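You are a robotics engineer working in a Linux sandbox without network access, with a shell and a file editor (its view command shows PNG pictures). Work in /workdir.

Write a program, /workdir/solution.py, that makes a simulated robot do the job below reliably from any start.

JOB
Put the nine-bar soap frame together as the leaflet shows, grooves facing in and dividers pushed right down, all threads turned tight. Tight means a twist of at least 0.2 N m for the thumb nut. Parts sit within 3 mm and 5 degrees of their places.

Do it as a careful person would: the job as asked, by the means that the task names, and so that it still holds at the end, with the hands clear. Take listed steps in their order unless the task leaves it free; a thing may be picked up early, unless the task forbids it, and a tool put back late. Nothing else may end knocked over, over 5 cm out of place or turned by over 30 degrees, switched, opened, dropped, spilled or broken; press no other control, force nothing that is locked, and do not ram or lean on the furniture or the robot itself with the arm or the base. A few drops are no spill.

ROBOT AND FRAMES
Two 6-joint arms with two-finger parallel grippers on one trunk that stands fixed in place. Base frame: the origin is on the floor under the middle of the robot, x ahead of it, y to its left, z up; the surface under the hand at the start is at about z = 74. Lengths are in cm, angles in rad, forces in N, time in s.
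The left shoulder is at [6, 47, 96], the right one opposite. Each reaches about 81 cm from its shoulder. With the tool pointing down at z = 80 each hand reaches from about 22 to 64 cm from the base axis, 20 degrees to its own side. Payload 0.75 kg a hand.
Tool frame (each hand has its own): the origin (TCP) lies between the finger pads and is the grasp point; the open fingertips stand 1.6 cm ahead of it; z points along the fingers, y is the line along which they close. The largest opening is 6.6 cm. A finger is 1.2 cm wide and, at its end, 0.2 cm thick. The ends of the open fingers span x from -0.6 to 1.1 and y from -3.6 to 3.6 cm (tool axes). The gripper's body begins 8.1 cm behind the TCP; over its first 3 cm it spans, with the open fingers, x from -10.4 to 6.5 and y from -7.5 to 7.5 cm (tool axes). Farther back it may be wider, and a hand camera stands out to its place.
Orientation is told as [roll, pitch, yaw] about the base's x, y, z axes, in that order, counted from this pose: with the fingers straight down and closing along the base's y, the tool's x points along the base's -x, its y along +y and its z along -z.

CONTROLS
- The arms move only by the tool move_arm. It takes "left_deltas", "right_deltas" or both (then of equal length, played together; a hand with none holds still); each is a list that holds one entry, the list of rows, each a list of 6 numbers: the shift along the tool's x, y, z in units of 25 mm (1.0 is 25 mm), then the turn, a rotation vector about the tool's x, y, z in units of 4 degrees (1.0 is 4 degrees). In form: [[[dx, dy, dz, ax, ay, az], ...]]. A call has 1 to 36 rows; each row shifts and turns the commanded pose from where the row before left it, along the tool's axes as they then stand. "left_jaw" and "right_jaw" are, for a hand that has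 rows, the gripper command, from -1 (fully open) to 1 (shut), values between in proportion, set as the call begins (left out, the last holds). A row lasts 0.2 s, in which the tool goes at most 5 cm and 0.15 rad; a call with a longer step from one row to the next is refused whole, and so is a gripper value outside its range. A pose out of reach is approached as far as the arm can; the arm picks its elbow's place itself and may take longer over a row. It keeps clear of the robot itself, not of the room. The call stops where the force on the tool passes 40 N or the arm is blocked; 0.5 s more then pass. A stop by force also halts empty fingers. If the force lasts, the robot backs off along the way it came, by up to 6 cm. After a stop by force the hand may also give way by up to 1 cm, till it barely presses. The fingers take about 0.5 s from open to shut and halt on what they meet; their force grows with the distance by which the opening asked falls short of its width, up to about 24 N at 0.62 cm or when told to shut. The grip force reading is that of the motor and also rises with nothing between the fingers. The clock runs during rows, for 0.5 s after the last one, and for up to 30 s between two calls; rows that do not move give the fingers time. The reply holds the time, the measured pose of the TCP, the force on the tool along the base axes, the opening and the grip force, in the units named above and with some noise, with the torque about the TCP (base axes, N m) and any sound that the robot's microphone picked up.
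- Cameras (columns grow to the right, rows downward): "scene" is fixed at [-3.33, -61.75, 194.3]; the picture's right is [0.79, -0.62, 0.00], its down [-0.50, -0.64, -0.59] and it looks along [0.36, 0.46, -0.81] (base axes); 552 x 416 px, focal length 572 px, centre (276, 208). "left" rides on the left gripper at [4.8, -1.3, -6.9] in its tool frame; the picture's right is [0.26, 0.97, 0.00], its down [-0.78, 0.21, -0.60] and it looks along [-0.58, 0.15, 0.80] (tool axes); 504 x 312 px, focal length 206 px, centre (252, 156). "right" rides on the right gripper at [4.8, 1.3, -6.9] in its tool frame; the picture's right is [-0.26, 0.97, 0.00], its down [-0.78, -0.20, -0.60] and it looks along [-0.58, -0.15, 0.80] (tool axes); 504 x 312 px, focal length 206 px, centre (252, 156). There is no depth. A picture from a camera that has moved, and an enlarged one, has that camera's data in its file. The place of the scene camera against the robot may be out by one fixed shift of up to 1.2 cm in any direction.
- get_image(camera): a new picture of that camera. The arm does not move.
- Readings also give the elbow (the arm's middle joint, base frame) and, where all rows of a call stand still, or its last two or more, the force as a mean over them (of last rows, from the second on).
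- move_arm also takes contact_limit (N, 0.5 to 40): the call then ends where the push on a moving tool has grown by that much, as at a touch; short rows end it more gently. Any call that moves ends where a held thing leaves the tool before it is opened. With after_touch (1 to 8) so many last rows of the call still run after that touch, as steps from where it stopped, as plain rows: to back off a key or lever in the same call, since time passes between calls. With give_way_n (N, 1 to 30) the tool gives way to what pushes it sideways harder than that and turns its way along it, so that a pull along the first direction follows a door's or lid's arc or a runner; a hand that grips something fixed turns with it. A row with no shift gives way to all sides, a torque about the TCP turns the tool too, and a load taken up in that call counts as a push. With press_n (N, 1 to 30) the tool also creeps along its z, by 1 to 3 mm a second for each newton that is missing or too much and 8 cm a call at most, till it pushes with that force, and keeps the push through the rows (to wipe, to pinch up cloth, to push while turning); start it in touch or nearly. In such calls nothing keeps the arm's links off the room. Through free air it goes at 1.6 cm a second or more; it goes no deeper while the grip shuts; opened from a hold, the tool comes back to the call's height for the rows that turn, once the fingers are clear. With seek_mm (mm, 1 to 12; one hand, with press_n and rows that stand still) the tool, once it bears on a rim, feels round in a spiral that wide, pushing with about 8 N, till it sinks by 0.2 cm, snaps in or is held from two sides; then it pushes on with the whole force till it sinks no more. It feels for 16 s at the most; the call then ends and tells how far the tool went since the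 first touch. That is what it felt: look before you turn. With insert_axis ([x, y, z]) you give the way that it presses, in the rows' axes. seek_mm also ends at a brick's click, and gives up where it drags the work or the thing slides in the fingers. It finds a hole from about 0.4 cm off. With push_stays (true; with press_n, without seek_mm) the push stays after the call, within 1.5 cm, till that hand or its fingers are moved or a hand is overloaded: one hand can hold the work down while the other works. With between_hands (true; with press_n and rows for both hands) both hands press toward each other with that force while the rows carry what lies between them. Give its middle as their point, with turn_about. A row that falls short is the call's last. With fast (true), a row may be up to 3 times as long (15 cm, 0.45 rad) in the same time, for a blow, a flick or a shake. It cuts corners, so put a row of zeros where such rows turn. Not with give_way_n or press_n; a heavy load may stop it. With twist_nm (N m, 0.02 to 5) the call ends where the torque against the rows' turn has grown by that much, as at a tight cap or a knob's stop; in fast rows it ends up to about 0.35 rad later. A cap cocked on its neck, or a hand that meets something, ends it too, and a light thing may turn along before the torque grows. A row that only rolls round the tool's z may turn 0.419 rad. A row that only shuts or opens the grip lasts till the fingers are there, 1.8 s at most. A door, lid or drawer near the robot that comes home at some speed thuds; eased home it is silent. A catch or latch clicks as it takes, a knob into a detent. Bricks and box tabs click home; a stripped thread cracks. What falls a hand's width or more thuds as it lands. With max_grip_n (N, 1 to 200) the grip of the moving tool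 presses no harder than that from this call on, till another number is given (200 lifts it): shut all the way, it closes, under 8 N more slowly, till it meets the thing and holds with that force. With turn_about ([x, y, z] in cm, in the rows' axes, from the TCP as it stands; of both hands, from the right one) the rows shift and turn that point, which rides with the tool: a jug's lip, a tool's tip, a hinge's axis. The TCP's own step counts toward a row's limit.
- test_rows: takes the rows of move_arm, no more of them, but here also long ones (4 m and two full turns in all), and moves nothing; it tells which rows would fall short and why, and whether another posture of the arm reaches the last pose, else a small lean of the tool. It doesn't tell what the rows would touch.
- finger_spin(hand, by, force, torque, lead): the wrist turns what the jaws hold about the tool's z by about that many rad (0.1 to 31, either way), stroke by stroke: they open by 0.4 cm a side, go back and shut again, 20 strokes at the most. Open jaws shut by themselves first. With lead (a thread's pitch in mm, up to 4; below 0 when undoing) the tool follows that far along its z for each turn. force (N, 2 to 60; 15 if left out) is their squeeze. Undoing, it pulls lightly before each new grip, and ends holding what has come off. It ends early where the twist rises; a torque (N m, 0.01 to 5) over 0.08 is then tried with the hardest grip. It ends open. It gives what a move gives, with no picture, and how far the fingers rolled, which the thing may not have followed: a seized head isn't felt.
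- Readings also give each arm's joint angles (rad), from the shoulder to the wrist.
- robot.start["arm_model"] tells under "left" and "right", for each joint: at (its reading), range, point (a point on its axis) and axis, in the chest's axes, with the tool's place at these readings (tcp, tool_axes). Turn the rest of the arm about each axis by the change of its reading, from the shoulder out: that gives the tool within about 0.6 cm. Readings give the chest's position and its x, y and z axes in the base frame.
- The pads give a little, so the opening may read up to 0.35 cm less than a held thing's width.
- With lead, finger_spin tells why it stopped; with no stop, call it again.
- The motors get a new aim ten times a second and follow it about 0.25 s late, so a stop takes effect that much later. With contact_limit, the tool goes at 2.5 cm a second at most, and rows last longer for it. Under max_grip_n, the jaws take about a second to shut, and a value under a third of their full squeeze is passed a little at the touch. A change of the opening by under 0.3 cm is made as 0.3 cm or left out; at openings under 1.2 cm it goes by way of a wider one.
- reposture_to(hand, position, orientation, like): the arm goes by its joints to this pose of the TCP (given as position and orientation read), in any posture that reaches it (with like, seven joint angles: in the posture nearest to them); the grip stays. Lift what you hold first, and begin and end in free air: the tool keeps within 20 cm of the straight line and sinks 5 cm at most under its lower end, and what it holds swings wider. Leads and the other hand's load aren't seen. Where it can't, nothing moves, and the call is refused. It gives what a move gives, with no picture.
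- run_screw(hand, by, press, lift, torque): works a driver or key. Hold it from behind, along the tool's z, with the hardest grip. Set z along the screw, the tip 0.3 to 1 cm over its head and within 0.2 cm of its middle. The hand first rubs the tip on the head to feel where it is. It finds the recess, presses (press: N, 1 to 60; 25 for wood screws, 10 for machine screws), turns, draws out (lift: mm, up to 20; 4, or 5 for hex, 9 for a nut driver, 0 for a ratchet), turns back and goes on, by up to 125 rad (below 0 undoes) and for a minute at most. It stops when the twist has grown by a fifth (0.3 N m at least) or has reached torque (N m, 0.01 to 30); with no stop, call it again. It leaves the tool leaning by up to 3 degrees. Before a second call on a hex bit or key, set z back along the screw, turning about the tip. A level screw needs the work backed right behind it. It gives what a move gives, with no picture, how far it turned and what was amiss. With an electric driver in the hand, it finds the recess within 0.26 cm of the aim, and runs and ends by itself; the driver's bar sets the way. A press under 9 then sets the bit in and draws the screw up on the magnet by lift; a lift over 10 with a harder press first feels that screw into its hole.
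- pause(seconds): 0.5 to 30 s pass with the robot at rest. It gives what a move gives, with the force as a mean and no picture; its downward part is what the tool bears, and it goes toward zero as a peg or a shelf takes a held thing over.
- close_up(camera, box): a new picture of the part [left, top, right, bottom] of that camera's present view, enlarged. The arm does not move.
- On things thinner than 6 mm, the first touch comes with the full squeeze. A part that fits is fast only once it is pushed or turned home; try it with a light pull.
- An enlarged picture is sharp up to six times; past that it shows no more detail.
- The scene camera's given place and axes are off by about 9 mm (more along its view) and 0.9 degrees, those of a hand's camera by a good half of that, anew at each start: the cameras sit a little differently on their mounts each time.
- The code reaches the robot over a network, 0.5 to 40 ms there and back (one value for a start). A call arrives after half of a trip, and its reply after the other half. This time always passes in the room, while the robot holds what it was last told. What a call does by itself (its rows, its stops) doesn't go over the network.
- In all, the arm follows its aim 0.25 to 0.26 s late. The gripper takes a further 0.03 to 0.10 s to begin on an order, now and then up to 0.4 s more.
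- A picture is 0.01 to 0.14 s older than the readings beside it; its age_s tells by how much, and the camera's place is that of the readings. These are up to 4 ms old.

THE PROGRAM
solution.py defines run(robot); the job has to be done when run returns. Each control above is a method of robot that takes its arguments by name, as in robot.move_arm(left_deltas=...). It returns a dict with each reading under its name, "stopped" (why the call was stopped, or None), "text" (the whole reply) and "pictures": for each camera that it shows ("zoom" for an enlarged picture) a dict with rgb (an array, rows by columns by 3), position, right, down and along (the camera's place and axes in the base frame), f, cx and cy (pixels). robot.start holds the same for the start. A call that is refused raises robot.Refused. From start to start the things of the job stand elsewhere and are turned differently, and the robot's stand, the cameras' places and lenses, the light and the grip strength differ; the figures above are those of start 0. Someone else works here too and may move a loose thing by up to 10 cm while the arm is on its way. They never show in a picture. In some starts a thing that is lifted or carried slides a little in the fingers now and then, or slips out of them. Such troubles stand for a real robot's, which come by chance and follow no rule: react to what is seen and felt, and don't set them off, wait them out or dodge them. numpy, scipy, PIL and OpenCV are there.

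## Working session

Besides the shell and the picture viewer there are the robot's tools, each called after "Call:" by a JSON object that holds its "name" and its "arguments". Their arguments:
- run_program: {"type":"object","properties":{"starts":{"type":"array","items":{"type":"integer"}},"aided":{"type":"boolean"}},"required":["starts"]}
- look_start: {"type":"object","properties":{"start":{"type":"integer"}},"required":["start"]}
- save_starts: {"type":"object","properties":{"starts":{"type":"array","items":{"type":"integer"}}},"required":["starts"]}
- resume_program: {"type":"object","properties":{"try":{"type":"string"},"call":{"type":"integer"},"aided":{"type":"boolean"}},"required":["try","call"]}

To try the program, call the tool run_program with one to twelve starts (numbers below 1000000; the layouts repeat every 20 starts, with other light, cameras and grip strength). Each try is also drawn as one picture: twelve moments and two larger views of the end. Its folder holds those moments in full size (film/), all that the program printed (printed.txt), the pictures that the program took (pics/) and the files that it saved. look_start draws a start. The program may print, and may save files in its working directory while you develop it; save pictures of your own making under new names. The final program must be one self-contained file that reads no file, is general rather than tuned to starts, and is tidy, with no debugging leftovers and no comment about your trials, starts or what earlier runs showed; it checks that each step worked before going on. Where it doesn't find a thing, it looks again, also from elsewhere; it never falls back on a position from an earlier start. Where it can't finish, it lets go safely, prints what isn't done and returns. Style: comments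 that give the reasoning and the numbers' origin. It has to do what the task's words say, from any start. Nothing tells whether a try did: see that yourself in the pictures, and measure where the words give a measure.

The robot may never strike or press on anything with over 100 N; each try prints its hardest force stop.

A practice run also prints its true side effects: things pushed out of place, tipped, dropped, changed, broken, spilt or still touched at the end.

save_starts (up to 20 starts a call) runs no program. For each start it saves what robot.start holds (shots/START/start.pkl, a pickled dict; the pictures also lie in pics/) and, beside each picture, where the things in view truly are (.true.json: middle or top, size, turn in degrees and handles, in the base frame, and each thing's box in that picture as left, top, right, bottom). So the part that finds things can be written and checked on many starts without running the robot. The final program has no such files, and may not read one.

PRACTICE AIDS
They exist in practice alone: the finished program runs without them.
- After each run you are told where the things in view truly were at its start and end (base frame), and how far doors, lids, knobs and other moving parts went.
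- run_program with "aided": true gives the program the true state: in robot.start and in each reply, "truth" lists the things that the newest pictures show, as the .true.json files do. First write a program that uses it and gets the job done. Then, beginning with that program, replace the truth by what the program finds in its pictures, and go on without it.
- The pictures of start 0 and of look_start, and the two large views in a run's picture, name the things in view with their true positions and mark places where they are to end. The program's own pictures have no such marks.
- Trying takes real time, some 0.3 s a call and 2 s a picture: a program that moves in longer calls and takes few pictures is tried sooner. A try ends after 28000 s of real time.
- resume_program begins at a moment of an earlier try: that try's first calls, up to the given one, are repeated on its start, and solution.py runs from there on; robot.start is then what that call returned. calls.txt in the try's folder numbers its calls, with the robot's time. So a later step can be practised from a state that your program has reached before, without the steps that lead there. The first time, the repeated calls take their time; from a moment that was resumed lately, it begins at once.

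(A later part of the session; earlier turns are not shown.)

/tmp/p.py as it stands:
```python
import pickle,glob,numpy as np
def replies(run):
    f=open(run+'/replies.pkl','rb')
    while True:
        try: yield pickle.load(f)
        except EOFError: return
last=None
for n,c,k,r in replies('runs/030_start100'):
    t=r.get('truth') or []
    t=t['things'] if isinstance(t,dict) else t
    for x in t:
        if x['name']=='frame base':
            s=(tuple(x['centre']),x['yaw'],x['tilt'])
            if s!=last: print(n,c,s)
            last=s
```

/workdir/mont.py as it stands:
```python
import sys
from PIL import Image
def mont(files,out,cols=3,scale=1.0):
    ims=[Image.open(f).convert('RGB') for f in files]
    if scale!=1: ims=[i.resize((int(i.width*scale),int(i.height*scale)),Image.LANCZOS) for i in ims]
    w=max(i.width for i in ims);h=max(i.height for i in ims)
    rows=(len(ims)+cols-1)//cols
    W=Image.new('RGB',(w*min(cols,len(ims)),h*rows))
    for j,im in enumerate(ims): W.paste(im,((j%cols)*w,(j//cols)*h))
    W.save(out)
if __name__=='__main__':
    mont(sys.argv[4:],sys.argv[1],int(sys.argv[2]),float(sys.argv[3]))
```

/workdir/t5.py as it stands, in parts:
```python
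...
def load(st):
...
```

```bash
cd /workdir && cat src/d_arm.py src/e_cell.py
```

```text
# ---------------------------------------------------------------------------------------------
# The arms: where a hand truly is, and how to bring it to a pose against the joints' friction
# ---------------------------------------------------------------------------------------------

JOINTS = [0, 1, 3, 4, 5, 6]                 # the third reading is a dummy
JOINT_AXES = np.array([Z, Y, Y, Z, Y, Z])   # with the arm stretched straight up
WIDEST = 6.6
DOWN = np.diag([-1.0, 1.0, -1.0])           # the tool's axes where the orientation reads zero
# How far each joint trails its aim while it moves, as read against commanded poses.
SLACK = np.array([2.5, 19.0, 6.0, 2.5, 3.5, 3.5]) * 1e-3
STILL = 0.25 * SLACK      # a joint that is to move less than this gets only a part of its lead
# With the elbow straighter than this, the friction holds the hand a centimetre off in height.
LEAST_ELBOW = 0.62
# Leaning back no farther than this, the elbow stays over the robot's own platform, clear of the furniture round it.
MOST_BACKWARD = 0.38
# The readings are off by degrees, mostly in the wrist; beyond fixed offsets little is left.
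JOINT_DOUBT = np.array([1.2, 1.2, 1.5, 2.5, 2.5, 2.5]) * DEG
HAND_DOUBT = doubt(0.05, 0.15)


def camera_pose(picture):
    axes = np.array([picture['right'], picture['down'], picture['along']]).T
    return pose(picture['position'], Rotation.from_matrix(axes).as_matrix())


class Linkage(Body):
    """The six joints from shoulder to TCP. What is unknown about them is an offset of each reading."""

    def __init__(self, model, parent):
        super().__init__('linkage', parent=parent)
        shoulder, elbow, wrist = (np.array(model['point'][k]) for k in (1, 3, 5))
        self.upper, self.fore, self.tip = norm(elbow - shoulder), norm(wrist - elbow), norm(model['tcp'] - wrist)
        self.bend = model['at'][3] - np.arccos((elbow - shoulder) @ (wrist - elbow) / self.upper / self.fore)
        elbow = self.upper * np.array([np.sin(self.bend), 0, np.cos(self.bend)])
        self.links = np.array([0 * Z, 0 * Z, elbow, self.fore * Z, 0 * Z, 0 * Z])
        # One arm is the other's mirror image: its rolling joints count the other way.
        self.signs = np.where(JOINT_AXES[:, 2] > 0, np.sign(model['axis'][0][2]), 1.0)
        self.limits = np.sort(np.array(model['range'])[JOINTS] * self.signs[:, None], axis=1)
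        self.read, self.offsets = np.zeros(6), np.zeros(6)

    def frames(self, q):
        frames = [np.eye(4)]
        for link, axis, angle in zip(self.links, JOINT_AXES, q):
            frames.append(frames[-1] @ pose(link, turn(axis * angle)))
        return frames[1:] + [frames[-1] @ pose(self.tip * Z)]

    def forward(self, q):
        return self.frames(q)[-1]

    def backward(self, T):
        """Joint angles for a pose, elbow up and wrist bent down; beyond reach, the elbow comes out straight."""
        wrist = T[:3, 3] - self.tip * T[:3, 2]
        elbow = np.arccos(np.clip((wrist @ wrist - self.upper ** 2 - self.fore ** 2) / (2 * self.upper * self.fore), -1, 1))
        swing = np.arctan2(wrist[1], wrist[0])
        lean = (np.arctan2(norm(wrist[:2]), wrist[2])
                - np.arctan2(self.fore * np.sin(elbow), self.upper + self.fore * np.cos(elbow)))
        R = turn(-Y * (lean + elbow)) @ turn(-Z * swing) @ T[:3, :3]
        return np.array([swing, lean - self.bend, elbow + self.bend, np.arctan2(R[1, 2], R[0, 2]),
                         np.arccos(np.clip(R[2, 2], -1, 1)), np.arctan2(R[2, 1], -R[2, 0])])

    def state(self):
        return self.offsets

    def restate(self, state, step):
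        self.offsets = state + step
        self.local = self.forward(self.read + self.offsets)

    def twists(self):
        *frames, T = self.frames(self.read + self.offsets)
        axes = np.array([F[:3, :3] @ axis for F, axis in zip(frames, JOINT_AXES)])
        shifts = np.cross(axes, T[:3, 3] - np.array([F[:3, 3] for F in frames]))
        return np.c_[shifts @ T[:3, :3], axes @ T[:3, :3]].T


class Arm:
    def __init__(self, name, start, belief):
        self.name, self.belief = name, belief
        model = start['arm_model'][name]
        chest = pose(start['chest position'], np.array(start['chest axes']).T)
        self.shoulder = chest @ pose(model['point'][1])
        self.mount = Body('mount', self.shoulder)
        self.side = np.sign(self.mount.at[1])
        self.linkage = Linkage(model, self.mount)
        self.tool = Body('tool', parent=self.linkage)
        self.hand = Body('hand', parent=self.tool)
        self.fingers = [Body(kind, parent=self.hand) for kind in ('finger+', 'finger-')]
        self.links = [Body('link', parent=self.mount) for _ in range(2)]
        self.bodies = [self.hand] + self.fingers + self.links
        self.turret = Body('turret', self.shoulder)
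        belief.reset(self.hand, HAND_DOUBT)
        self.take(start)
        self.aim = self.q
        self.camera_as_read = inverse(self.hand.T) @ camera_pose(start['pictures'][name])
        self.camera = Body('camera', self.camera_as_read, self.hand)
        self.calibration = {self.mount: doubt(0.2, 0.2), self.linkage: JOINT_DOUBT,
                            self.tool: doubt(0.15, 0.6), self.camera: doubt(0.35, 0.5)}
        self.held, self.grip, self.hold = None, None, 0.0     # what it holds, how, and at what opening
        self.goal, self.failures = None, []                   # the hand pose now worked at, and those that went wrong

    @property
    def q(self):
        return self.linkage.read

    def read_pose(self, reply):
        """The TCP as read, from the shoulder. Orientation and joint angles are each noisy, so both are used."""
        axes = Rotation.from_euler('xyz', reply[self.name + '_orientation']).as_matrix() @ DOWN
        T = inverse(self.shoulder) @ pose(reply[self.name + '_position'], axes)
        by_joints = self.linkage.forward(np.array(reply[self.name + '_joint angles'])[JOINTS] * self.linkage.signs)
        return T @ pose(rotation=turn(0.4 * step_between(T, by_joints)[3:]))

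    def take(self, reply):
        self.width, self.torque = reply[self.name + '_grip_width'], np.array(reply[self.name + '_ft_torque'])
        self.move_to(self.read_pose(reply))

    def take_picture(self, picture):
        """A picture's camera pose is free of noise, which makes it the better reading."""
        self.move_to(inverse(self.shoulder) @ camera_pose(picture) @ inverse(self.camera_as_read))

    def move_to(self, T):
        """The part of the hand's error that no offset explains fades as the arm travels."""
        q = self.linkage.backward(T)
        kept = np.exp(-norm(q - self.q) / 0.8)
        self.belief.loosen(self.hand, HAND_DOUBT * np.sqrt(1 - kept ** 2), kept)
        self.hand.local = step_pose(kept * step_between(np.eye(4), self.hand.local))
        self.stand(q, self.width)

    def stand(self, q, width):
        """Sets the models of hand, links and fingers to these readings."""
        self.linkage.read, self.width = q, width
        self.linkage.restate(self.linkage.offsets, 0.0)
        frames = self.linkage.frames(q + self.linkage.offsets)
        self.links[0].local, self.links[1].local = frames[1] @ pose(rotation=turn(Y * self.linkage.bend)), frames[2]
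        for finger, side in zip(self.fingers, (1, -1)):
            finger.local = pose(side * width / 2 * Y)

    def pose_at(self, q):
        return self.mount.T @ self.linkage.forward(q + self.linkage.offsets) @ self.tool.local @ self.hand.local

    def joints_for(self, T):
        """The readings at which the hand truly has this pose."""
        flange = inverse(self.mount.T) @ T @ inverse(self.tool.local @ self.hand.local)
        return self.linkage.backward(flange) - self.linkage.offsets

    def margin(self, q):
        """How far (rad) the nearest limit is; the wrist has to stay bent so that it doesn't flip."""
        low, high = self.linkage.limits.T
        return min(np.min(q - low) - 0.05, np.min(high - q) - 0.05, q[1] + MOST_BACKWARD, q[2] - LEAST_ELBOW,
                   q[4] - 0.2, 2.0 - abs(q[3]))

    def within_reach(self, T):
        """The pose, drawn level toward the shoulder if the arm would be too straight there."""
        links = self.linkage
        longest = abs(links.upper + links.fore * np.exp(1j * (LEAST_ELBOW + 0.03 + links.offsets[2] - links.bend)))
        wrist = T[:3, 3] - links.tip * T[:3, 2] - self.mount.at
        beyond = norm(wrist[:2]) - np.sqrt(max(longest ** 2 - wrist[2] ** 2, 1.0))
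        return shifted(T, -max(beyond, 0) * unit(wrist * (1, 1, 0)))

    def gap_at(self, q, obstacles, width=None, table=True, loaded=True):
        """The least distance from the arm, and from what it holds, to obstacles if it stood at q."""
        with posed([(self, q, self.width if width is None else width)]):
            movers = [self.hand] + self.fingers + ([self.held] if self.held and loaded else [])
            obstacles = [body for body in obstacles if body not in movers + self.links]
            least = gap(self.links, [body for body in obstacles if body is not self.turret], table)
            return gap(movers, obstacles, table, least)

    def path_to(self, T, pace):
        start = self.hand.T
        shift, turning = T[:3, 3] - start[:3, 3], step_between(start, T)[3:]
        count = int(max(norm(shift) / pace, norm(turning) / 0.07)) + 1
        return [self.joints_for(pose(start[:3, 3] + share * shift, start[:3, :3] @ turn(share * turning)))
                for share in eased(count)]

    def aims_along(self, path):
        """Aims that lead each moving joint by its slack.

        The first only takes the slack up. The last gives it back, as a joint left under tension creeps on.
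        """
        aims, at = [], self.q
        lead = np.zeros(6)
        for q in path:
            way = np.clip((q - at) / STILL, -1, 1)
            lead = lead + way * SLACK - np.abs(way) * lead
            aims += [q + lead] if aims else [at + lead, q + lead]
            at = q
        return aims + [aims[-1], at]

    def rows_to(self, aims, fast):
        """The rows of move_arm, each with the aim that it ends at; steps over a row's limits are split."""
        rows, last = [], self.aim
        for aim in aims:
            step = step_between(self.linkage.forward(last), self.linkage.forward(aim))
            n = int(max(norm(step[:3]) / 4.5, norm(step[3:]) / (0.4 if fast else 0.135))) + 1
            between = np.linspace(last, aim, n + 1)
            for a, b in zip(between, between[1:]):
                step = step_between(self.linkage.forward(a), self.linkage.forward(b))
                rows.append(((step / np.repeat((2.5, 4 * DEG), 3)).tolist(), b))
            last = aim
        return rows


# ---------------------------------------------------------------------------------------------
# The robot at its table: moving and looking
# ---------------------------------------------------------------------------------------------

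PARKED = np.array([-0.25, -0.25, 1.85, 0.0, 1.54, 0.0])    # hand down, 30 cm out and 25 cm over the table
CLEARANCES = (2.2, 1.2)     # wanted and least: on its way the hand strays from its path by up to a centimetre
FITTING = 0.55      # of the marks of a thing that is there, 0.75 to 0.95 lie on an edge; by chance, under 0.4


class Trouble(Exception):
    """A step didn't work out; the text says what was seen or felt."""


class Lost(Trouble):
    def __init__(self, part):
        super().__init__(f'a {part.kind} is not where it was')
        self.part = part


def sight(azimuth, dip):
    return np.array([np.cos(azimuth) * np.cos(dip), np.sin(azimuth) * np.cos(dip), -np.sin(dip)])


def eased(count):
    """Shares of a way that start and end slowly, so that nothing swings."""
    return (1 - np.cos(np.linspace(0, np.pi, count + 1)[1:])) / 2


class Cell:
    def __init__(self, robot):
        self.robot, self.belief = robot, Belief()
        self.arms = [Arm(name, robot.start, self.belief) for name in ('left', 'right')]
        self.scene_camera = Body('camera', camera_pose(robot.start['pictures']['scene']))
        self.calibration = {self.scene_camera: doubt((0.8, 0.8, 1.2), 0.8)} | self.arms[0].calibration | self.arms[1].calibration
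        self.distrust(1.0)
        self.cameras = {arm.camera: arm.name for arm in self.arms} | {self.scene_camera: 'scene'}
        self.lenses = {camera: View(robot.start['pictures'][name], camera) for camera, name in self.cameras.items()}
        self.things, self.backdrop = [], []
        # Furniture may stand on either side of the robot's platform, so the arms stay out of there.
        self.keep_off = [Body('room', flat(20.0, 0, TABLE_Z))]
        self.trunk = [Body('platform')] + [arm.turret for arm in self.arms]

    def distrust(self, share):
        """Adds this share of the first doubt about the arms' readings and the cameras' places."""
        for body, doubts in self.calibration.items():
            self.belief.loosen(body, share * doubts)

    def other(self, arm):
        return self.arms[arm is self.arms[0]]

    @property
    def scene(self):
        return self.things + self.arms[0].bodies + self.arms[1].bodies + self.trunk + self.backdrop

    @property
    def obstacles(self):
        return [body for body in self.scene if body not in self.backdrop] + self.keep_off

    def call(self, control, **arguments):
        try:
            reply = getattr(self.robot, control)(**arguments)
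        except self.robot.Refused as refusal:
            raise Trouble(f'the robot refused a call: {refusal}') from refusal
        if 'left_joint angles' in reply:
            for arm in self.arms:
                arm.take(reply)
        return reply

    def play(self, aims, widths=(), rest=1, fast=False):
        """Runs one or both arms through their aims. Gives the reason if the robot stopped on the way."""
        rows = {arm: arm.rows_to(own, fast) for arm, own in aims.items()}
        count = max(map(len, rows.values())) + rest
        for arm, own in rows.items():
            own += [([0.0] * 6, own[-1][1] if own else arm.aim)] * (count - len(own))
        for first in range(0, count, 36):
            arguments = {arm.name + '_deltas': [[row for row, _ in own[first:first + 36]]] for arm, own in rows.items()}
            for arm, width in dict(widths).items():
                arguments[arm.name + '_jaw'] = float(np.clip(1 - 2 * width / WIDEST, -1, 1))
            stopped = self.call('move_arm', **arguments, fast=fast)['stopped']
            for arm, own in rows.items():
                arm.aim = arm.q if stopped else own[first:first + 36][-1][1]
            if stopped:
                return stopped
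        return None

    def follow(self, paths, widths=(), fast=False):
        """Leads arms along paths of joint angles through free air."""
        stopped = self.play({arm: arm.aims_along(path) for arm, path in paths.items()}, widths, 0, fast)
        if stopped:
            raise Trouble(f'the arm was stopped: {stopped}')
        for arm in paths:
            # The robot's own aim can't be read. Where the arm comes to rest tells what it must be.
            arm.aim = arm.aim + 0.6 * (arm.q - arm.aim)

    def line(self, arm, T, pace=1.5, widths=()):
        """Moves the hand straight to a pose, by pace cm a row."""
        self.follow({arm: arm.path_to(T, pace)}, widths)

    def settle(self, arm, T, within=0.1):
        """Corrects till the hand is at a pose, to so many cm sideways; height and turn matter less."""
        for _ in range(6):
            miss = step_between(shifted(np.eye(4), arm.hand.at), pose(T[:3, 3], T[:3, :3] @ arm.hand.T[:3, :3].T))
            if norm(miss[:2]) < within and abs(miss[2]) < 2.2 * within and norm(miss[3:]) < 0.1 * within:
                break
            self.follow({arm: [arm.joints_for(T)]})
        if norm(miss[:2]) > 0.5 or abs(miss[2]) > 1.0:
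            raise Trouble(f'the {arm.name} hand stays {norm(miss[:3]):.1f} cm short of {np.round(T[:3, 3])}')

    def jaws(self, arm, width):
        self.play({arm: []}, {arm: width}, rest=4)

    def route(self, arm, T, height):
        """Joint angles along a way up to a height, across and down to a pose; None if the arm can't follow it.

        The hand turns about the vertical, so that a held thing stays level, the way round that its wrist allows.
        """
        start = arm.hand.T
        change = Rotation.from_matrix(T[:3, :3] @ start[:3, :3].T).as_quat()
        short = wrap(2 * np.arctan2(change[2], change[3]))
        tilt = turn_of(turn(-Z * short) @ T[:3, :3] @ start[:3, :3].T)
        a, d = start[:3, 3], T[:3, 3]
        b, c = (np.r_[p[:2], max(p[2], height)] for p in (a, d))
        for yaw in (short, short - np.copysign(2 * np.pi, short)):
            legs = np.array([norm(b - a) / 2.0, max(norm(c - b) / 3.0, np.hypot(yaw, norm(tilt)) / 0.09), norm(d - c) / 2.0])
            knots = np.r_[0, np.cumsum(legs + 1e-6)]
            path = []
            for along in eased(int(knots[-1]) + 2) * knots[-1]:
                share = np.interp(along, knots, (0, 0, 1, 1))
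                place = [np.interp(along, knots, column) for column in np.array([a, b, c, d]).T]
                axes = turn(Z * yaw * share) @ turn(tilt * share) @ start[:3, :3]
                path.append(arm.joints_for(arm.within_reach(pose(place, axes))))
            smooth = np.abs(np.diff([arm.q] + path, axis=0)).max() < 0.6
            if smooth and min(map(arm.margin, path)) > min(arm.margin(arm.q), 0) - 0.03:
                return path
        return None

    def is_clear(self, arm, path, ends, clearance):
        """Whether the arm and its load keep a clearance all along a path, or less only above its tight ends.

        Each test tells how far nothing can be hit, and the next one is made there.
        """
        path = np.array([arm.q] + path)
        poses = [arm.pose_at(q) for q in path]
        shifts = np.diff([T[:3, 3] for T in poses], axis=0)
        # Nothing that the hand carries lies more than 15 cm from the TCP.
        swings = 15.0 * np.array([norm(step_between(A, B)[3:]) for A, B in zip(poses, poses[1:])])
        way, across = (np.r_[0, np.cumsum(norm(shifts * axes, axis=1) + swings + 1e-6)] for axes in (1, (1, 1, 0)))
        along = 0.5
        while along < way[-1]:
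            done = np.interp(along, way, across)
            needed = min(clearance, *(np.minimum(ends, 0.8) - 0.25 + 0.4 * np.array([done, across[-1] - done])))
            spare = arm.gap_at(np.array([np.interp(along, way, joint) for joint in path.T]), self.obstacles) - needed
            if spare < 0:
                return False
            along += spare + 0.6
        return True

    def clear_way(self, arm, T, clearances=CLEARANCES):
        """The lowest way to a pose that keeps the arm and its load clear; None if there is none."""
        ends = arm.gap_at(arm.q, self.obstacles), arm.gap_at(arm.joints_for(T), self.obstacles)
        lowest = min(arm.hand.at[2], T[2, 3])
        heights = [lowest] + [h for h in TABLE_Z + np.array([12, 15, 18, 21, 25, 31]) if h > lowest]
        for clearance, height in itertools.product(clearances, heights) if ends[1] > 0 else ():
            path = self.route(arm, T, height)
            if path and self.is_clear(arm, path, ends, clearance):
                return path
        return None

    def travel(self, arm, T, widths=()):
        """Takes the hand to a pose. The other arm makes room if it has to; failing that, both draw back first."""
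        other = self.other(arm)
        path = self.clear_way(arm, T, CLEARANCES[:1])
        if not path or not other.held and min(arm.gap_at(q, other.bodies, table=False) for q in path[::-3]) < 3.0:
            if not other.held:
                self.park(other)
            path = self.clear_way(arm, T)
        for parked in (arm, other):
            if not path and self.park(parked):
                path = self.clear_way(arm, T)
        if not path:
            raise Trouble(f'the {arm.name} arm has no clear way to {np.round(T[:3, 3])}')
        self.follow({arm: path}, widths)

    def park(self, arm):
        """Draws an arm back and up on its own side, with the wrist in the middle of its range. Gives whether it moved."""
        q = PARKED * (arm.side, 1, 1, 1, 1, 1)
        T = shifted(arm.hand.T, arm.pose_at(q)[:3, 3] - arm.hand.at) if arm.held else arm.pose_at(q)
        if norm(step_between(arm.hand.T, T) * (1, 1, 1, 10, 10, 10)) < 3.0:
            return False
        path = self.clear_way(arm, T)
        # Where the wrist can't follow a straight way, the hand backs out a little and goes on by the joints.
        for out in () if path else (12.0 * Z, -8.0 * arm.hand.T[:3, 2], 8.0 * arm.side * Y, 0 * Z):
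            way = arm.path_to(arm.within_reach(shifted(arm.hand.T, out)), 2.0)
            way += list(way[-1] + np.outer(eased(int(np.abs(q - way[-1]).max() / 0.07) + 2), q - way[-1]))
            if not path and self.is_clear(arm, way, (arm.gap_at(arm.q, self.obstacles), 5.0), CLEARANCES[1]):
                path = way
        if path:
            self.follow({arm: path})
        return bool(path)

    def picture(self, camera, points=None):
        """A picture, enlarged to the points if any are given; None where they are out of view."""
        name = self.cameras[camera]
        if points is None:
            picture = self.call('get_image', camera=name)['pictures'][name]
        else:
            lens = self.lenses[camera]
            in_camera = apply(inverse(camera.T), points)
            pixels = lens.pixels(in_camera[in_camera[:, 2] > 2.0])
            if not lens.inside(pixels).any():
                return None
            pixels = pixels[lens.inside(pixels, -20)]
            low, high = np.maximum(pixels.min(0) - 5, 0), np.minimum(pixels.max(0) + 5, lens.size)
            half = lens.size * np.clip(np.max((high - low) / lens.size), 1 / 6, 1) / 2
            middle = np.clip((low + high) / 2, half, lens.size - half)
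            picture = self.call('close_up', camera=name, box=np.r_[middle - half, middle + half].tolist())['pictures']['zoom']
        for arm in self.arms:
            if arm.camera is camera:
                arm.take_picture(picture)
        return View(picture, camera, self.stance())

    def stance(self):
        return [(arm, arm.q, arm.width) for arm in self.arms]

    def with_load(self, body, but=()):
        """A body and the things that sit in it."""
        return [body] + [thing for thing in self.things if thing.parent is body and thing not in but]

    def fit(self, views, subjects=()):
        """Fits everything to some pictures. Gives the support of each subject that is in view.

        What doesn't fit is left out of the update, so that it can't drag the rest along.
        """
        bodies = self.things + [finger for arm in self.arms for finger in arm.fingers if any(
            view.camera is arm.camera and view.stance[self.arms.index(arm)][2] > 6.4 for view in views)]
        before = self.belief.saved()
        marked = self.belief.update(views, bodies, self.scene)
        groups = {body: self.with_load(body, subjects) for body in bodies}
        supports = {body: support(marked, group) for body, group in groups.items()}
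        misfits = [body for body, own in supports.items() if own.count and own.share < FITTING]
        if any(body in subjects or supports[body].count > 30 for body in misfits):
            self.belief.restore(before)
            strays = [thing for body in misfits for thing in groups[body]]
            self.belief.update(views, [body for body in bodies if body not in strays], self.scene)
        return {body: supports[body] for body in subjects if supports[body].count >= 12}

    def vantage(self, arm, target, distance, sights, keep_off=()):
        """The handiest pose that has the target between the open fingertips, seen along one of the sights."""
        eye = arm.camera.local[:3, 3]
        line = unit(np.array([0.6, 0, 1.6]) - eye)
        poses = []
        for rank, sight in enumerate(sights):
            nearest = Rotation.align_vectors([sight], [line])[0].as_matrix()
            for roll in np.arange(0, 360, 20) * DEG:
                axes = turn(sight * roll) @ nearest
                T = pose(target - distance * sight - axes @ eye, axes)
                q = arm.joints_for(T)
                if arm.margin(q) > 0.05:
                    poses.append((0.15 * rank + 2 * (1 + axes[2, 2]) + 0.1 * np.abs(q - arm.q).max(), q, T))
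        for _, q, T in sorted(poses, key=lambda entry: entry[0])[:40]:
            if arm.gap_at(q, self.obstacles + list(keep_off), WIDEST) > 2.5:
                return T
        return None
```

```bash
cd /workdir && python3 - < /tmp/p.py | head -24; grep -n "base at\|base goal\|seated" runs/030_start100/log.txt | cut -c1-150| head -12; for r in 104 109 110 111 114; do echo == $r; grep -B6 -A4 TROUBLE runs/030_start$r/log.txt | cut -c1-200; done
```

```text
0 start ((51.7, -1.7, 78.4), 170.0, 0)
58 move_arm ((51.7, -1.7, 78.4), 169.0, 0)
59 move_arm ((38.8, 1.3, 78.4), 180.0, 0)
60 move_arm ((37.4, 1.5, 78.3), 180.0, 1)
178 move_arm ((37.4, 1.5, 78.3), 179.0, 1)
214 move_arm ((37.5, 1.6, 78.3), 179.0, 1)
507 move_arm ((37.5, 1.5, 78.3), 180.0, 1)
569 move_arm ((37.4, 1.6, 78.3), 180.0, 1)
600 move_arm ((37.4, 1.6, 78.3), -180.0, 1)
608 move_arm ((37.3, 1.5, 78.3), -180.0, 1)
624 move_arm ((37.4, 1.5, 78.3), -179.0, 1)
644 move_arm ((37.4, 1.4, 78.3), -179.0, 1)
661 move_arm ((37.4, 1.5, 78.3), -179.0, 1)
663 move_arm ((37.4, 1.4, 78.3), -179.0, 1)
685 move_arm ((37.5, 1.4, 78.3), -179.0, 1)
686 move_arm ((37.4, 1.4, 78.3), -179.0, 1)
692 move_arm ((37.5, 1.4, 78.3), -179.0, 1)
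700 move_arm ((37.4, 1.4, 78.3), -179.0, 1)
703 move_arm ((37.5, 1.4, 78.3), -179.0, 1)
704 move_arm ((37.5, 1.5, 78.3), -179.0, 1)
705 move_arm ((37.5, 1.4, 78.3), -179.0, 1)
710 move_arm ((37.4, 1.5, 78.3), -179.0, 1)
713 move_arm ((37.4, 1.5, 78.3), -180.0, 1)
715 move_arm ((37.4, 1.5, 78.3), -179.0, 1)
3:[20 332s] base goal [38.25  1.4  74.  ] [0. 0. 0.] [nut]
12:[43 379s] base goal [38.25  1.43 74.  ] [0. 0. 0.] []
21:[67 410s] base at [37.81  1.52 73.99] -0.17633218789722552
23:[67 411s] base goal False []
46:[106 478s] seated side [-0.04  0.06  0.01 -0.04  0.08  0.04] TRUE [37.5, 9.5, 77.8] y0.0 t1
67:[145 545s] seated side [ 0.01 -0.01  0.05  0.01 -0.02  0.01] TRUE [37.3, -6.6, 77.8] y180.0 t1
92:[184 637s] seated end [-0.14  0.05  0.16 -0.14 -0.03  0.19] TRUE [27.0, 1.7, 77.7] y90.0 t1
113:[219 699s] seated end [ 0.1  -0.18  0.03  0.1  -0.2   0.03] TRUE [48.0, 1.6, 77.9] y-91.0 t1
133:[254 766s] seated long divider [-0.11  0.13  0.05 -0.11  0.09  0.05] TRUE [37.6, 4.0, 78.0] y-1.0 t1
150:[288 845s] seated long divider [-0.1   0.18  0.04 -0.1   0.16  0.06] TRUE [37.5, -1.1, 78.0] y-1.0 t1
169:[320 983s] seated cross divider [ 0.08 -0.08  0.06  0.08 -0.06  0.1 ] TRUE [34.2, 1.8, 78.0] y-91.0 t1
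189:[353 1115s] seated cross divider [-0.03  0.03  0.05 -0.03  0.04  0.1 ] TRUE [40.8, 1.6, 78.0] y-91.0 t1
== 104
[336 904s] servo [-0.05 -0.01  3.82 -0.05 -0.03  3.84]
[337 905s] servo [ 0.05 -0.    3.    0.05 -0.    3.  ]
[340 916s] judged {base: array([   0.77,    0.76, 2265.  ]), cross divider: array([  0.64,   0.62, 313.  ])}
[340 916s] entered [ 0.04 -0.09  2.94  0.04 -0.07  2.97]
[342 921s] down [ 0.05 -0.1   0.15  0.05 -0.12  0.08]
[348 949s] judged {base: array([   0.75,    0.74, 2730.  ]), cross divider: array([  0.49,   0.39, 277.  ])}
[348 949s] TROUBLE a cross divider is not where it was
[355 968s] relocated cross divider ['cross divider']
[359 1013s] relocated cross divider []
[359 1015s] plan cross divider left 0.0 True [-0.35  0.    3.85] [180.   0.   0.]
[361 1034s] judged {base: array([  0.71,   0.67, 581.  ]), cross divider: array([ 0.12,  0.18, 34.  ])}
[363 1050s] wider base [   0.71    0.62 1249.  ] [   0.72    0.62 1245.  ]
[363 1055s] judged {base: array([   0.72,    0.62, 1245.  ]), cross divider: array([ 0.32,  0.33, 68.  ])}
[363 1055s] TROUBLE a cross divider is not where it was
[376 1107s] relocated cross divider []
[376 1107s] seated cross divider [-0.05 -0.11  0.18 -0.05 -0.08  0.17] TRUE [39.3, 2.4, 78.1] y-90.0 t0
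[376 1123s] plan bar left 0.1 True [-0.35  0.    1.8 ] [180.   0.   0.]
[378 1128s] judged {base: array([  0.86,   0.81, 280.  ]), bar: array([ 1.  ,  0.94, 93.  ])}
== 109
[311 864s] judged {base: array([   0.66,    0.65, 1360.  ]), cross divider: array([  0.81,   0.81, 330.  ])}
[311 864s] seated cross divider [-0.02  0.01  0.06 -0.02 -0.    0.06] TRUE [40.4, -3.5, 78.1] y-95.0 t0
[311 864s] checkpoint t 587.6
[311 864s] plan cross divider right 0.5 True [-0.87  0.    3.97] [  0. 172.   0.]
[313 873s] judged {base: array([  0.79,   0.68, 164.  ]), cross divider: array([ 0.22,  0.24, 89.  ])}
[316 884s] judged {base: array([  0.96,   0.88, 214.  ]), cross divider: array([  0.53,   0.53, 274.  ])}
[316 884s] TROUBLE a cross divider is not where it was
[329 917s] relocated cross divider []
[329 917s] plan cross divider right 0.6 True [0.87 0.   3.97] [179.56   0.   -12.56]
[331 924s] judged {cross divider: array([ 0.65,  0.66, 77.  ])}
[333 926s] judged {cross divider: array([  0.75,   0.74, 102.  ])}
--
[414 1181s] checkpoint t 799.3
[414 1185s] plan bar right 1.1 True [-2.56  0.    1.82] [179.56   0.    12.56]
[419 1198s] judged {base: array([  0.73,   0.67, 427.  ]), bar: array([ 0.7 ,  0.67, 79.  ])}
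[421 1203s] judged {base: array([  0.78,   0.75, 442.  ]), bar: array([ 0.58,  0.55, 86.  ])}
[425 1206s] shut bar 1.9 [0.02 0.01 0.02] [-0.13  0.12 -0.06]
[426 1208s] stopped: stopped in row 10 (right hand): the held thing left the tool; the commanded pose is now the measured one
[426 1208s] TROUBLE the arm was stopped: stopped in row 10 (right hand): the held thing left the tool; the commanded pose is now the measured one
[436 1260s] relocated bar []
[436 1264s] plan bar right 1.1 True [-1.87  0.    1.92] [  0. 172.   0.]
[438 1272s] judged {base: array([  0.8 ,   0.79, 467.  ]), bar: array([ 0.9 ,  0.88, 69.  ])}
[440 1275s] judged {base: array([  0.77,   0.75, 509.  ]), bar: array([ 0.84,  0.82, 82.  ])}
== 110
[494 1194s] servo [-0.05 -0.05  0.96 -0.05 -0.05  0.96]
[495 1195s] servo [ 0.06 -0.05  0.68  0.06 -0.05  0.68]
[497 1203s] judged {base: array([  0.82,   0.73, 622.  ]), nut: array([  0.46,   0.43, 169.  ])}
[500 1206s] in hand [0.48 0.56 0.59 0.51 0.48 0.5  0.5  0.35 0.31]
[502 1211s] wider nut [  0.46   0.22 153.  ] [  0.52   0.49 162.  ]
[502 1211s] judged {base: array([  0.8 ,   0.73, 632.  ]), nut: array([  0.52,   0.49, 162.  ])}
[502 1211s] TROUBLE a nut is not where it was
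[504 1215s] plan nut right 0.0 True [0.36 0.12 2.06] [  27.01 -177.89    1.11]
[505 1221s] stand by left 0.7 True
[508 1227s] judged {base: array([  0.83,   0.75, 615.  ]), nut: array([  0.81,   0.75, 175.  ])}
[508 1227s] over nut [-0.7   0.06  4.42 -0.7   0.06  4.42]
--
[522 1248s] seated nut [0.05 0.02 0.68 0.05 0.02 0.68] TRUE [24.7, -9.0, 82.8] y89.0 t0
[522 1248s] checkpoint t 907.2
[522 1252s] plan nut right 2.6 True [-0.07 -0.27  2.35] [-97.75 127.39  19.89]
[524 1262s] wider nut [ 0.02  0.09 49.  ] [ 0.13  0.17 47.  ]
[524 1262s] judged {base: array([ 0.89,  0.75, 18.  ]), nut: array([ 0.13,  0.17, 47.  ])}
[526 1267s] judged {nut: array([  0.01,   0.02, 283.  ])}
[526 1267s] TROUBLE a nut is not where it was
[539 1283s] relocated nut []
[539 1284s] plan nut right 2.6 True [-0.2   0.2   2.35] [ 60.58 146.24 -12.32]
[541 1287s] judged {nut: array([ 0.89,  0.86, 45.  ])}
[543 1289s] judged {nut: array([ 0.92,  0.87, 50.  ])}
== 111
[117 437s] servo [-0.12 -0.03  4.02 -0.12 -0.08  4.08]
[120 442s] judged {base: array([  0.84,   0.82, 639.  ]), side: array([  0.89,   0.84, 320.  ])}
[120 442s] entered [-0.15 -0.    3.95 -0.14 -0.06  4.19]
[122 445s] down [-0.62 -0.57  1.58 -0.61 -0.52  2.28]
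[128 462s] wider base [  0.23   0.19 732.  ] [  0.78   0.77 765.  ]
[128 469s] judged {base: array([  0.78,   0.77, 765.  ]), side: array([  0.24,   0.16, 318.  ])}
[128 469s] TROUBLE a side is not where it was
[144 575s] refind base [0.55, np.float64(0.76), np.float64(0.15), np.float64(0.1), np.float64(0.74)]
[144 642s] relocated side []
[144 644s] plan side right 1.8 True [-2.09  0.    4.45] [  0. 164.   0.]
[146 653s] judged {base: array([  0.96,   0.93, 165.  ]), side: array([ 0.89,  0.77, 81.  ])}
--
[174 690s] servo [ 0.02 -0.11  4.03  0.02 -0.12  3.99]
[177 695s] judged {base: array([  0.78,   0.75, 517.  ]), side: array([  0.86,   0.87, 548.  ])}
[177 695s] entered [ 0.05 -0.14  4.08  0.05 -0.09  4.04]
[179 698s] down [ 0.64 -0.57  2.07  0.65 -0.55  1.43]
[185 711s] wider base [  0.22   0.2  756.  ] [  0.61   0.53 742.  ]
[185 718s] judged {base: array([  0.61,   0.53, 742.  ]), side: array([  0.2 ,   0.16, 518.  ])}
[185 718s] TROUBLE a side is not where it was
[199 816s] refind base [0.55, np.float64(0.73), np.float64(0.16), np.float64(0.72), np.float64(0.18)]
[199 870s] relocated side []
[199 871s] plan side right 0.9 True [-1.56  0.    4.27] [179.56   0.    12.56]
[201 880s] judged {base: array([  0.95,   0.92, 219.  ]), side: array([ 0.8 ,  0.79, 75.  ])}
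--
[500 1429s] shut bar 1.95 [-0.02  0.   -0.04] [-0.24  0.03 -0.22]
[503 1438s] stand by right 0.73 True
[506 1442s] judged {base: array([   0.76,    0.74, 1125.  ]), bar: array([  0.97,   0.96, 307.  ])}
[506 1442s] over bar [-0.4   0.09  3.68 -0.38 -0.21  4.86]
[510 1448s] judged {base: array([   0.87,    0.85, 1533.  ]), bar: array([  0.98,   0.97, 244.  ])}
[510 1448s] over bar [ 0.04 -0.01  3.04  0.04  0.13  3.01]
[510 1448s] TROUBLE the bar has turned in the fingers so that it cannot be put in
[512 1460s] plan bar left 11.7 False [-1.04 -0.06  2.54] [  0.67 162.63   2.88]
[513 1467s] stand by right 0.78 True
[515 1470s] judged {base: array([   0.86,    0.81, 1024.  ]), bar: array([  0.98,   0.97, 250.  ])}
[523 1481s] judged {base: array([   0.87,    0.86, 1789.  ]), bar: array([  0.97,   0.96, 286.  ])}
== 114
[394 1010s] seated bar [0.09 0.11 0.01 0.09 0.07 0.09] TRUE [47.9, 3.6, 80.8] y95.0 t0
[394 1010s] checkpoint t 699.4
[394 1019s] plan nut right 0.0 True [0.25 0.25 2.1 ] [  68.88 -166.3    -0.  ]
[396 1024s] judged {base: array([  0.89,   0.87, 257.  ]), nut: array([ 0.96,  0.9 , 48.  ])}
[398 1033s] judged {base: array([  0.91,   0.87, 163.  ]), nut: array([ 0.  ,  0.07, 48.  ])}
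[399 1036s] judged {nut: array([  0.  ,   0.02, 228.  ])}
[399 1036s] TROUBLE a nut is not where it was
[412 1064s] relocated nut []
[412 1077s] plan nut right 0.0 True [0.34 0.09 2.1 ] [  23.49 -178.46   -0.  ]
[414 1081s] judged {nut: array([ 0.81,  0.76, 47.  ])}
[416 1083s] judged {nut: array([ 0.73,  0.66, 48.  ])}
```

```bash
cd /workdir && cat > /tmp/q.py <<'E'
import pickle,glob,numpy as np
def replies(run):
    f=open(run+'/replies.pkl','rb')
    while True:
        try: yield pickle.load(f)
        except EOFError: return
for run in sorted(glob.glob('runs/02[5-9]*')+glob.glob('runs/030*')):
    try: R=list(replies(run))
    except Exception as e: continue
    front=None;worst=None
    for n,c,k,r in R:
        t=r.get('truth') or []
        t=t['things'] if isinstance(t,dict) else t
        for x in t:
            if x['name']=='short parts rack' and front is None: front=x['centre'][0]-20
    if front is None: continue
    for n,c,k,r in R:
        t=r.get('truth') or []
        t=t['things'] if isinstance(t,dict) else t
        for x in t:
            if x['name']=='frame base':
                a=np.radians(x['yaw']);xs=sorted(x['centre'][0]+np.cos(a)*u-np.sin(a)*v for u in(13.5,-13.5) for v in (10.5,-10.5))
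                o=(round(front-xs[1],1),round(front-xs[0],1),x['centre'][2],x['tilt'],x['yaw'])
                if worst is None or o>worst: worst=o
    print(run,worst)
E
python3 - < /tmp/q.py; for f in runs/029_*/log.txt runs/030_*/log.txt; do awk '/over side/{k=1} /over (end|long|cross|bar|nut)/{k=0} k&&/entered/{e=$0} k&&/ down \[/{sub(/.*entered/,"",e); d=$0; sub(/.*down/,"",d); print e, d}' $f; done
```

```text
runs/027_start41 (np.float64(1.7), np.float64(2.1), 78.4, 0, -89.0)
runs/027_start43 (np.float64(-12.6), np.float64(-11.2), 78.4, 0, -93.0)
runs/027_start45 (np.float64(-16.8), np.float64(-9.8), 78.7, 1, -75.0)
runs/027_start49 (np.float64(-0.6), np.float64(1.6), 78.4, 0, -174.0)
runs/028_start60 (np.float64(4.5), np.float64(4.5), 78.3, 1, 180.0)
runs/028_start63 (np.float64(3.9), np.float64(3.9), 78.3, 1, -90.0)
runs/028_start64 (np.float64(1.5), np.float64(1.9), 78.4, 0, -179.0)
runs/028_start65 (np.float64(0.4), np.float64(0.8), 78.4, 0, -91.0)
runs/028_start68 (np.float64(0.1), np.float64(3.7), 78.4, 1, -10.0)
runs/028_start69 (np.float64(1.9), np.float64(3.4), 78.4, 0, 176.0)
runs/028_start72 (np.float64(1.3), np.float64(1.3), 78.4, 0, -90.0)
runs/028_start79 (np.float64(-11.6), np.float64(-11.2), 78.4, 0, -91.0)
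runs/029_start83 (np.float64(0.7), np.float64(0.7), 78.4, 0, -90.0)
runs/029_start84 (np.float64(0.9), np.float64(0.9), 78.4, 0, 180.0)
runs/029_start88 (np.float64(-1.4), np.float64(1.2), 78.4, 0, -7.0)
runs/029_start89 (np.float64(2.1), np.float64(4.3), 78.4, 1, 174.0)
runs/029_start91 (np.float64(1.2), np.float64(1.2), 78.4, 0, -90.0)
runs/029_start93 (np.float64(-3.3), np.float64(-2.9), 78.4, 0, -91.0)
runs/029_start95 (np.float64(0.5), np.float64(0.5), 78.4, 0, -90.0)
runs/029_start99 (np.float64(-1.0), np.float64(1.3), 78.4, 0, -85.0)
runs/030_start100 (np.float64(4.4), np.float64(4.4), 78.3, 1, -180.0)
runs/030_start101 (np.float64(0.9), np.float64(1.3), 78.4, 0, -89.0)
runs/030_start102 (np.float64(0.5), np.float64(0.5), 78.4, 0, -90.0)
runs/030_start104 (np.float64(0.9), np.float64(0.9), 78.4, 0, 180.0)
runs/030_start105 (np.float64(0.5), np.float64(0.5), 78.5, 1, -90.0)
runs/030_start106 (np.float64(0.8), np.float64(1.8), 78.4, 0, -92.0)
runs/030_start107 (np.float64(1.0), np.float64(1.0), 78.4, 0, 180.0)
runs/030_start109 (np.float64(2.9), np.float64(4.4), 78.4, 0, 176.0)
runs/030_start110 (np.float64(1.1), np.float64(1.1), 78.4, 0, -90.0)
runs/030_start111 (np.float64(0.8), np.float64(0.8), 78.5, 1, -90.0)
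runs/030_start114 (np.float64(-2.2), np.float64(0.1), 78.4, 0, -85.0)
runs/030_start117 (np.float64(-0.4), np.float64(-0.4), 78.4, 0, -90.0)
 [0.05 0.01 3.81 0.05 0.01 3.77]  [ 0.19  0.12  0.09  0.19  0.1  -0.07]
 [0.04 0.11 4.1  0.04 0.11 4.09]  [-0.2  -0.14 -0.02 -0.2  -0.21  0.17]
 [ 0.01 -0.03  3.83  0.01 -0.09  3.77]  [-0.07  0.1   0.06 -0.07  0.14  0.15]
 [-0.01 -0.05  3.39 -0.01 -0.01  3.46]  [ 0.1  -0.2   0.17  0.1  -0.18  0.08]
 [-0.06  0.04  4.03 -0.06  0.04  4.05]  [-0.11  0.04 -0.03 -0.11  0.04  0.09]
 [-0.02 -0.08  3.85 -0.02  0.01  3.88]  [ 0.13  0.06  0.02  0.13  0.05 -0.09]
 [0.01 0.07 4.1  0.01 0.05 4.06]  [-0.1   0.15  0.12 -0.09  0.12  0.24]
 [-0.03  0.02  3.67 -0.03  0.04  3.67]  [ 0.04  0.05  0.05  0.04  0.02 -0.02]
 [-0.06  0.01  3.81 -0.06  0.02  3.94]  [ 0.09  0.1   0.06  0.09  0.06 -0.09]
 [0.04 0.05 4.05 0.04 0.05 3.97]  [-0.18 -0.19  0.03 -0.18 -0.15  0.17]
 [-0.05  0.14  3.89 -0.05  0.16  3.97]  [ 0.06  0.21  0.11  0.06  0.18 -0.02]
 [0.03 0.08 4.   0.03 0.1  3.92]  [-0.11 -0.08  0.01 -0.11 -0.07  0.15]
 [ 0.06  0.05  4.04  0.06 -0.01  4.06]  [0.06 0.09 0.04 0.06 0.1  0.03]
 [0.01 0.13 3.55 0.01 0.11 3.6 ]  [-0.15 -0.18  0.02 -0.15 -0.09  0.18]
 [-0.03 -0.02  3.79 -0.03  0.03  3.82]  [ 0.12  0.08  0.15  0.12  0.05 -0.04]
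 [-0.04 -0.03  3.94 -0.04 -0.12  3.88]  [-0.04 -0.04  0.08 -0.04 -0.06  0.14]
 [0.02 0.13 3.57 0.02 0.18 3.5 ]  [-0.04  0.09  0.01 -0.04  0.15  0.12]
 [ 0.02  0.01  4.07  0.02 -0.06  4.02]  [ 0.02 -0.09  0.11  0.02 -0.07  0.08]
 [-0.04  0.02  3.67 -0.04  0.04  3.71]  [0.03 0.05 0.12 0.03 0.08 0.06]
 [-0.01 -0.01  3.62 -0.01 -0.05  3.66]  [-0.11 -0.12  0.07 -0.11 -0.11  0.15]
 [-0.07 -0.05  3.91 -0.07 -0.04  3.96]  [ 0.06 -0.    0.18  0.06  0.05  0.07]
 [-0.15 -0.04  3.71 -0.15 -0.08  4.23]  [-0.42 -0.43  1.75 -0.41 -0.34  2.33]
 [-0.06 -0.03  3.97 -0.06  0.02  4.02]  [-0.07  0.09  0.07 -0.07  0.13  0.2 ]
 [-0.    0.    3.85 -0.   -0.04  3.7 ]  [ 0.04 -0.03  0.19  0.04 -0.01  0.09]
 [ 0.01  0.07  3.64  0.01 -0.02  3.52]  [ 0.29  0.    0.18  0.29  0.05 -0.08]
 [-0.02 -0.02  3.8  -0.02 -0.03  3.79]  [-0.2  -0.17 -0.03 -0.2  -0.1   0.21]
 [ 0.01 -0.02  3.58  0.01  0.03  3.68]  [ 0.12  0.05  0.03  0.12  0.05 -0.07]
 [0.04 0.06 4.06 0.04 0.1  3.97]  [-0.23 -0.23  0.03 -0.23 -0.21  0.22]
 [0.04 0.01 4.07 0.04 0.13 4.03]  [ 0.03  0.02  0.08  0.03 -0.04  0.04]
 [-0.02  0.04  3.65 -0.02  0.05  3.81]  [ 0.12 -0.18  0.05  0.12 -0.15 -0.07]
 [ 0.04 -0.1   3.45  0.04 -0.02  3.42]  [-0.12  0.11  0.03 -0.12  0.11  0.17]
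 [-0.04 -0.07  4.03 -0.04 -0.02  4.03]  [0.03 0.01 0.09 0.03 0.03 0.08]
 [0.05 0.08 3.89 0.05 0.05 3.85]  [ 0.05  0.02  0.1   0.05  0.02 -0.  ]
 [ 0.04 -0.    4.05  0.04 -0.01  4.05]  [-0.09 -0.07  0.01 -0.09 -0.09  0.15]
 [-0.02  0.04  3.31 -0.02 -0.01  3.43]  [0.04 0.14 0.21 0.04 0.1  0.13]
 [-0.15 -0.    3.95 -0.14 -0.06  4.19]  [-0.62 -0.57  1.58 -0.61 -0.52  2.28]
 [ 0.05 -0.14  4.08  0.05 -0.09  4.04]  [ 0.64 -0.57  2.07  0.65 -0.55  1.43]
 [-0.06  0.17  3.74 -0.06  0.22  3.71]  [ 0.03 -0.14  0.17  0.03 -0.13  0.11]
 [-0.06  0.11  3.86 -0.06  0.13  3.91]  [ 0.14  0.06  0.09  0.14  0.03 -0.03]
 [ 0.09  0.03  3.96  0.09 -0.01  3.87]  [-0.08 -0.12  0.08 -0.08 -0.12  0.19]
 [-0.   -0.04  4.09 -0.   -0.09  4.13]  [0.62 0.21 0.91 0.63 0.3  0.35]
```

```bash
cd /workdir && python3 - <<'E'
from mont import mont
import glob
fs=[f'runs/030_start104/o{n:04d}.jpg' for n in (346,347,348)]+[f'runs/030_start109/o{n:04d}.jpg' for n in (313,314,315,316)]+[f'runs/030_start110/o{n:04d}.jpg' for n in (496,497)]
import os
fs=[f for f in fs if os.path.exists(f)];print(fs)
mont(fs,'view/a.png',3,0.62)
E
```

```text
['runs/030_start104/o0346.jpg', 'runs/030_start104/o0347.jpg', 'runs/030_start104/o0348.jpg', 'runs/030_start109/o0313.jpg', 'runs/030_start109/o0314.jpg', 'runs/030_start109/o0315.jpg', 'runs/030_start109/o0316.jpg', 'runs/030_start110/o0496.jpg', 'runs/030_start110/o0497.jpg']
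```

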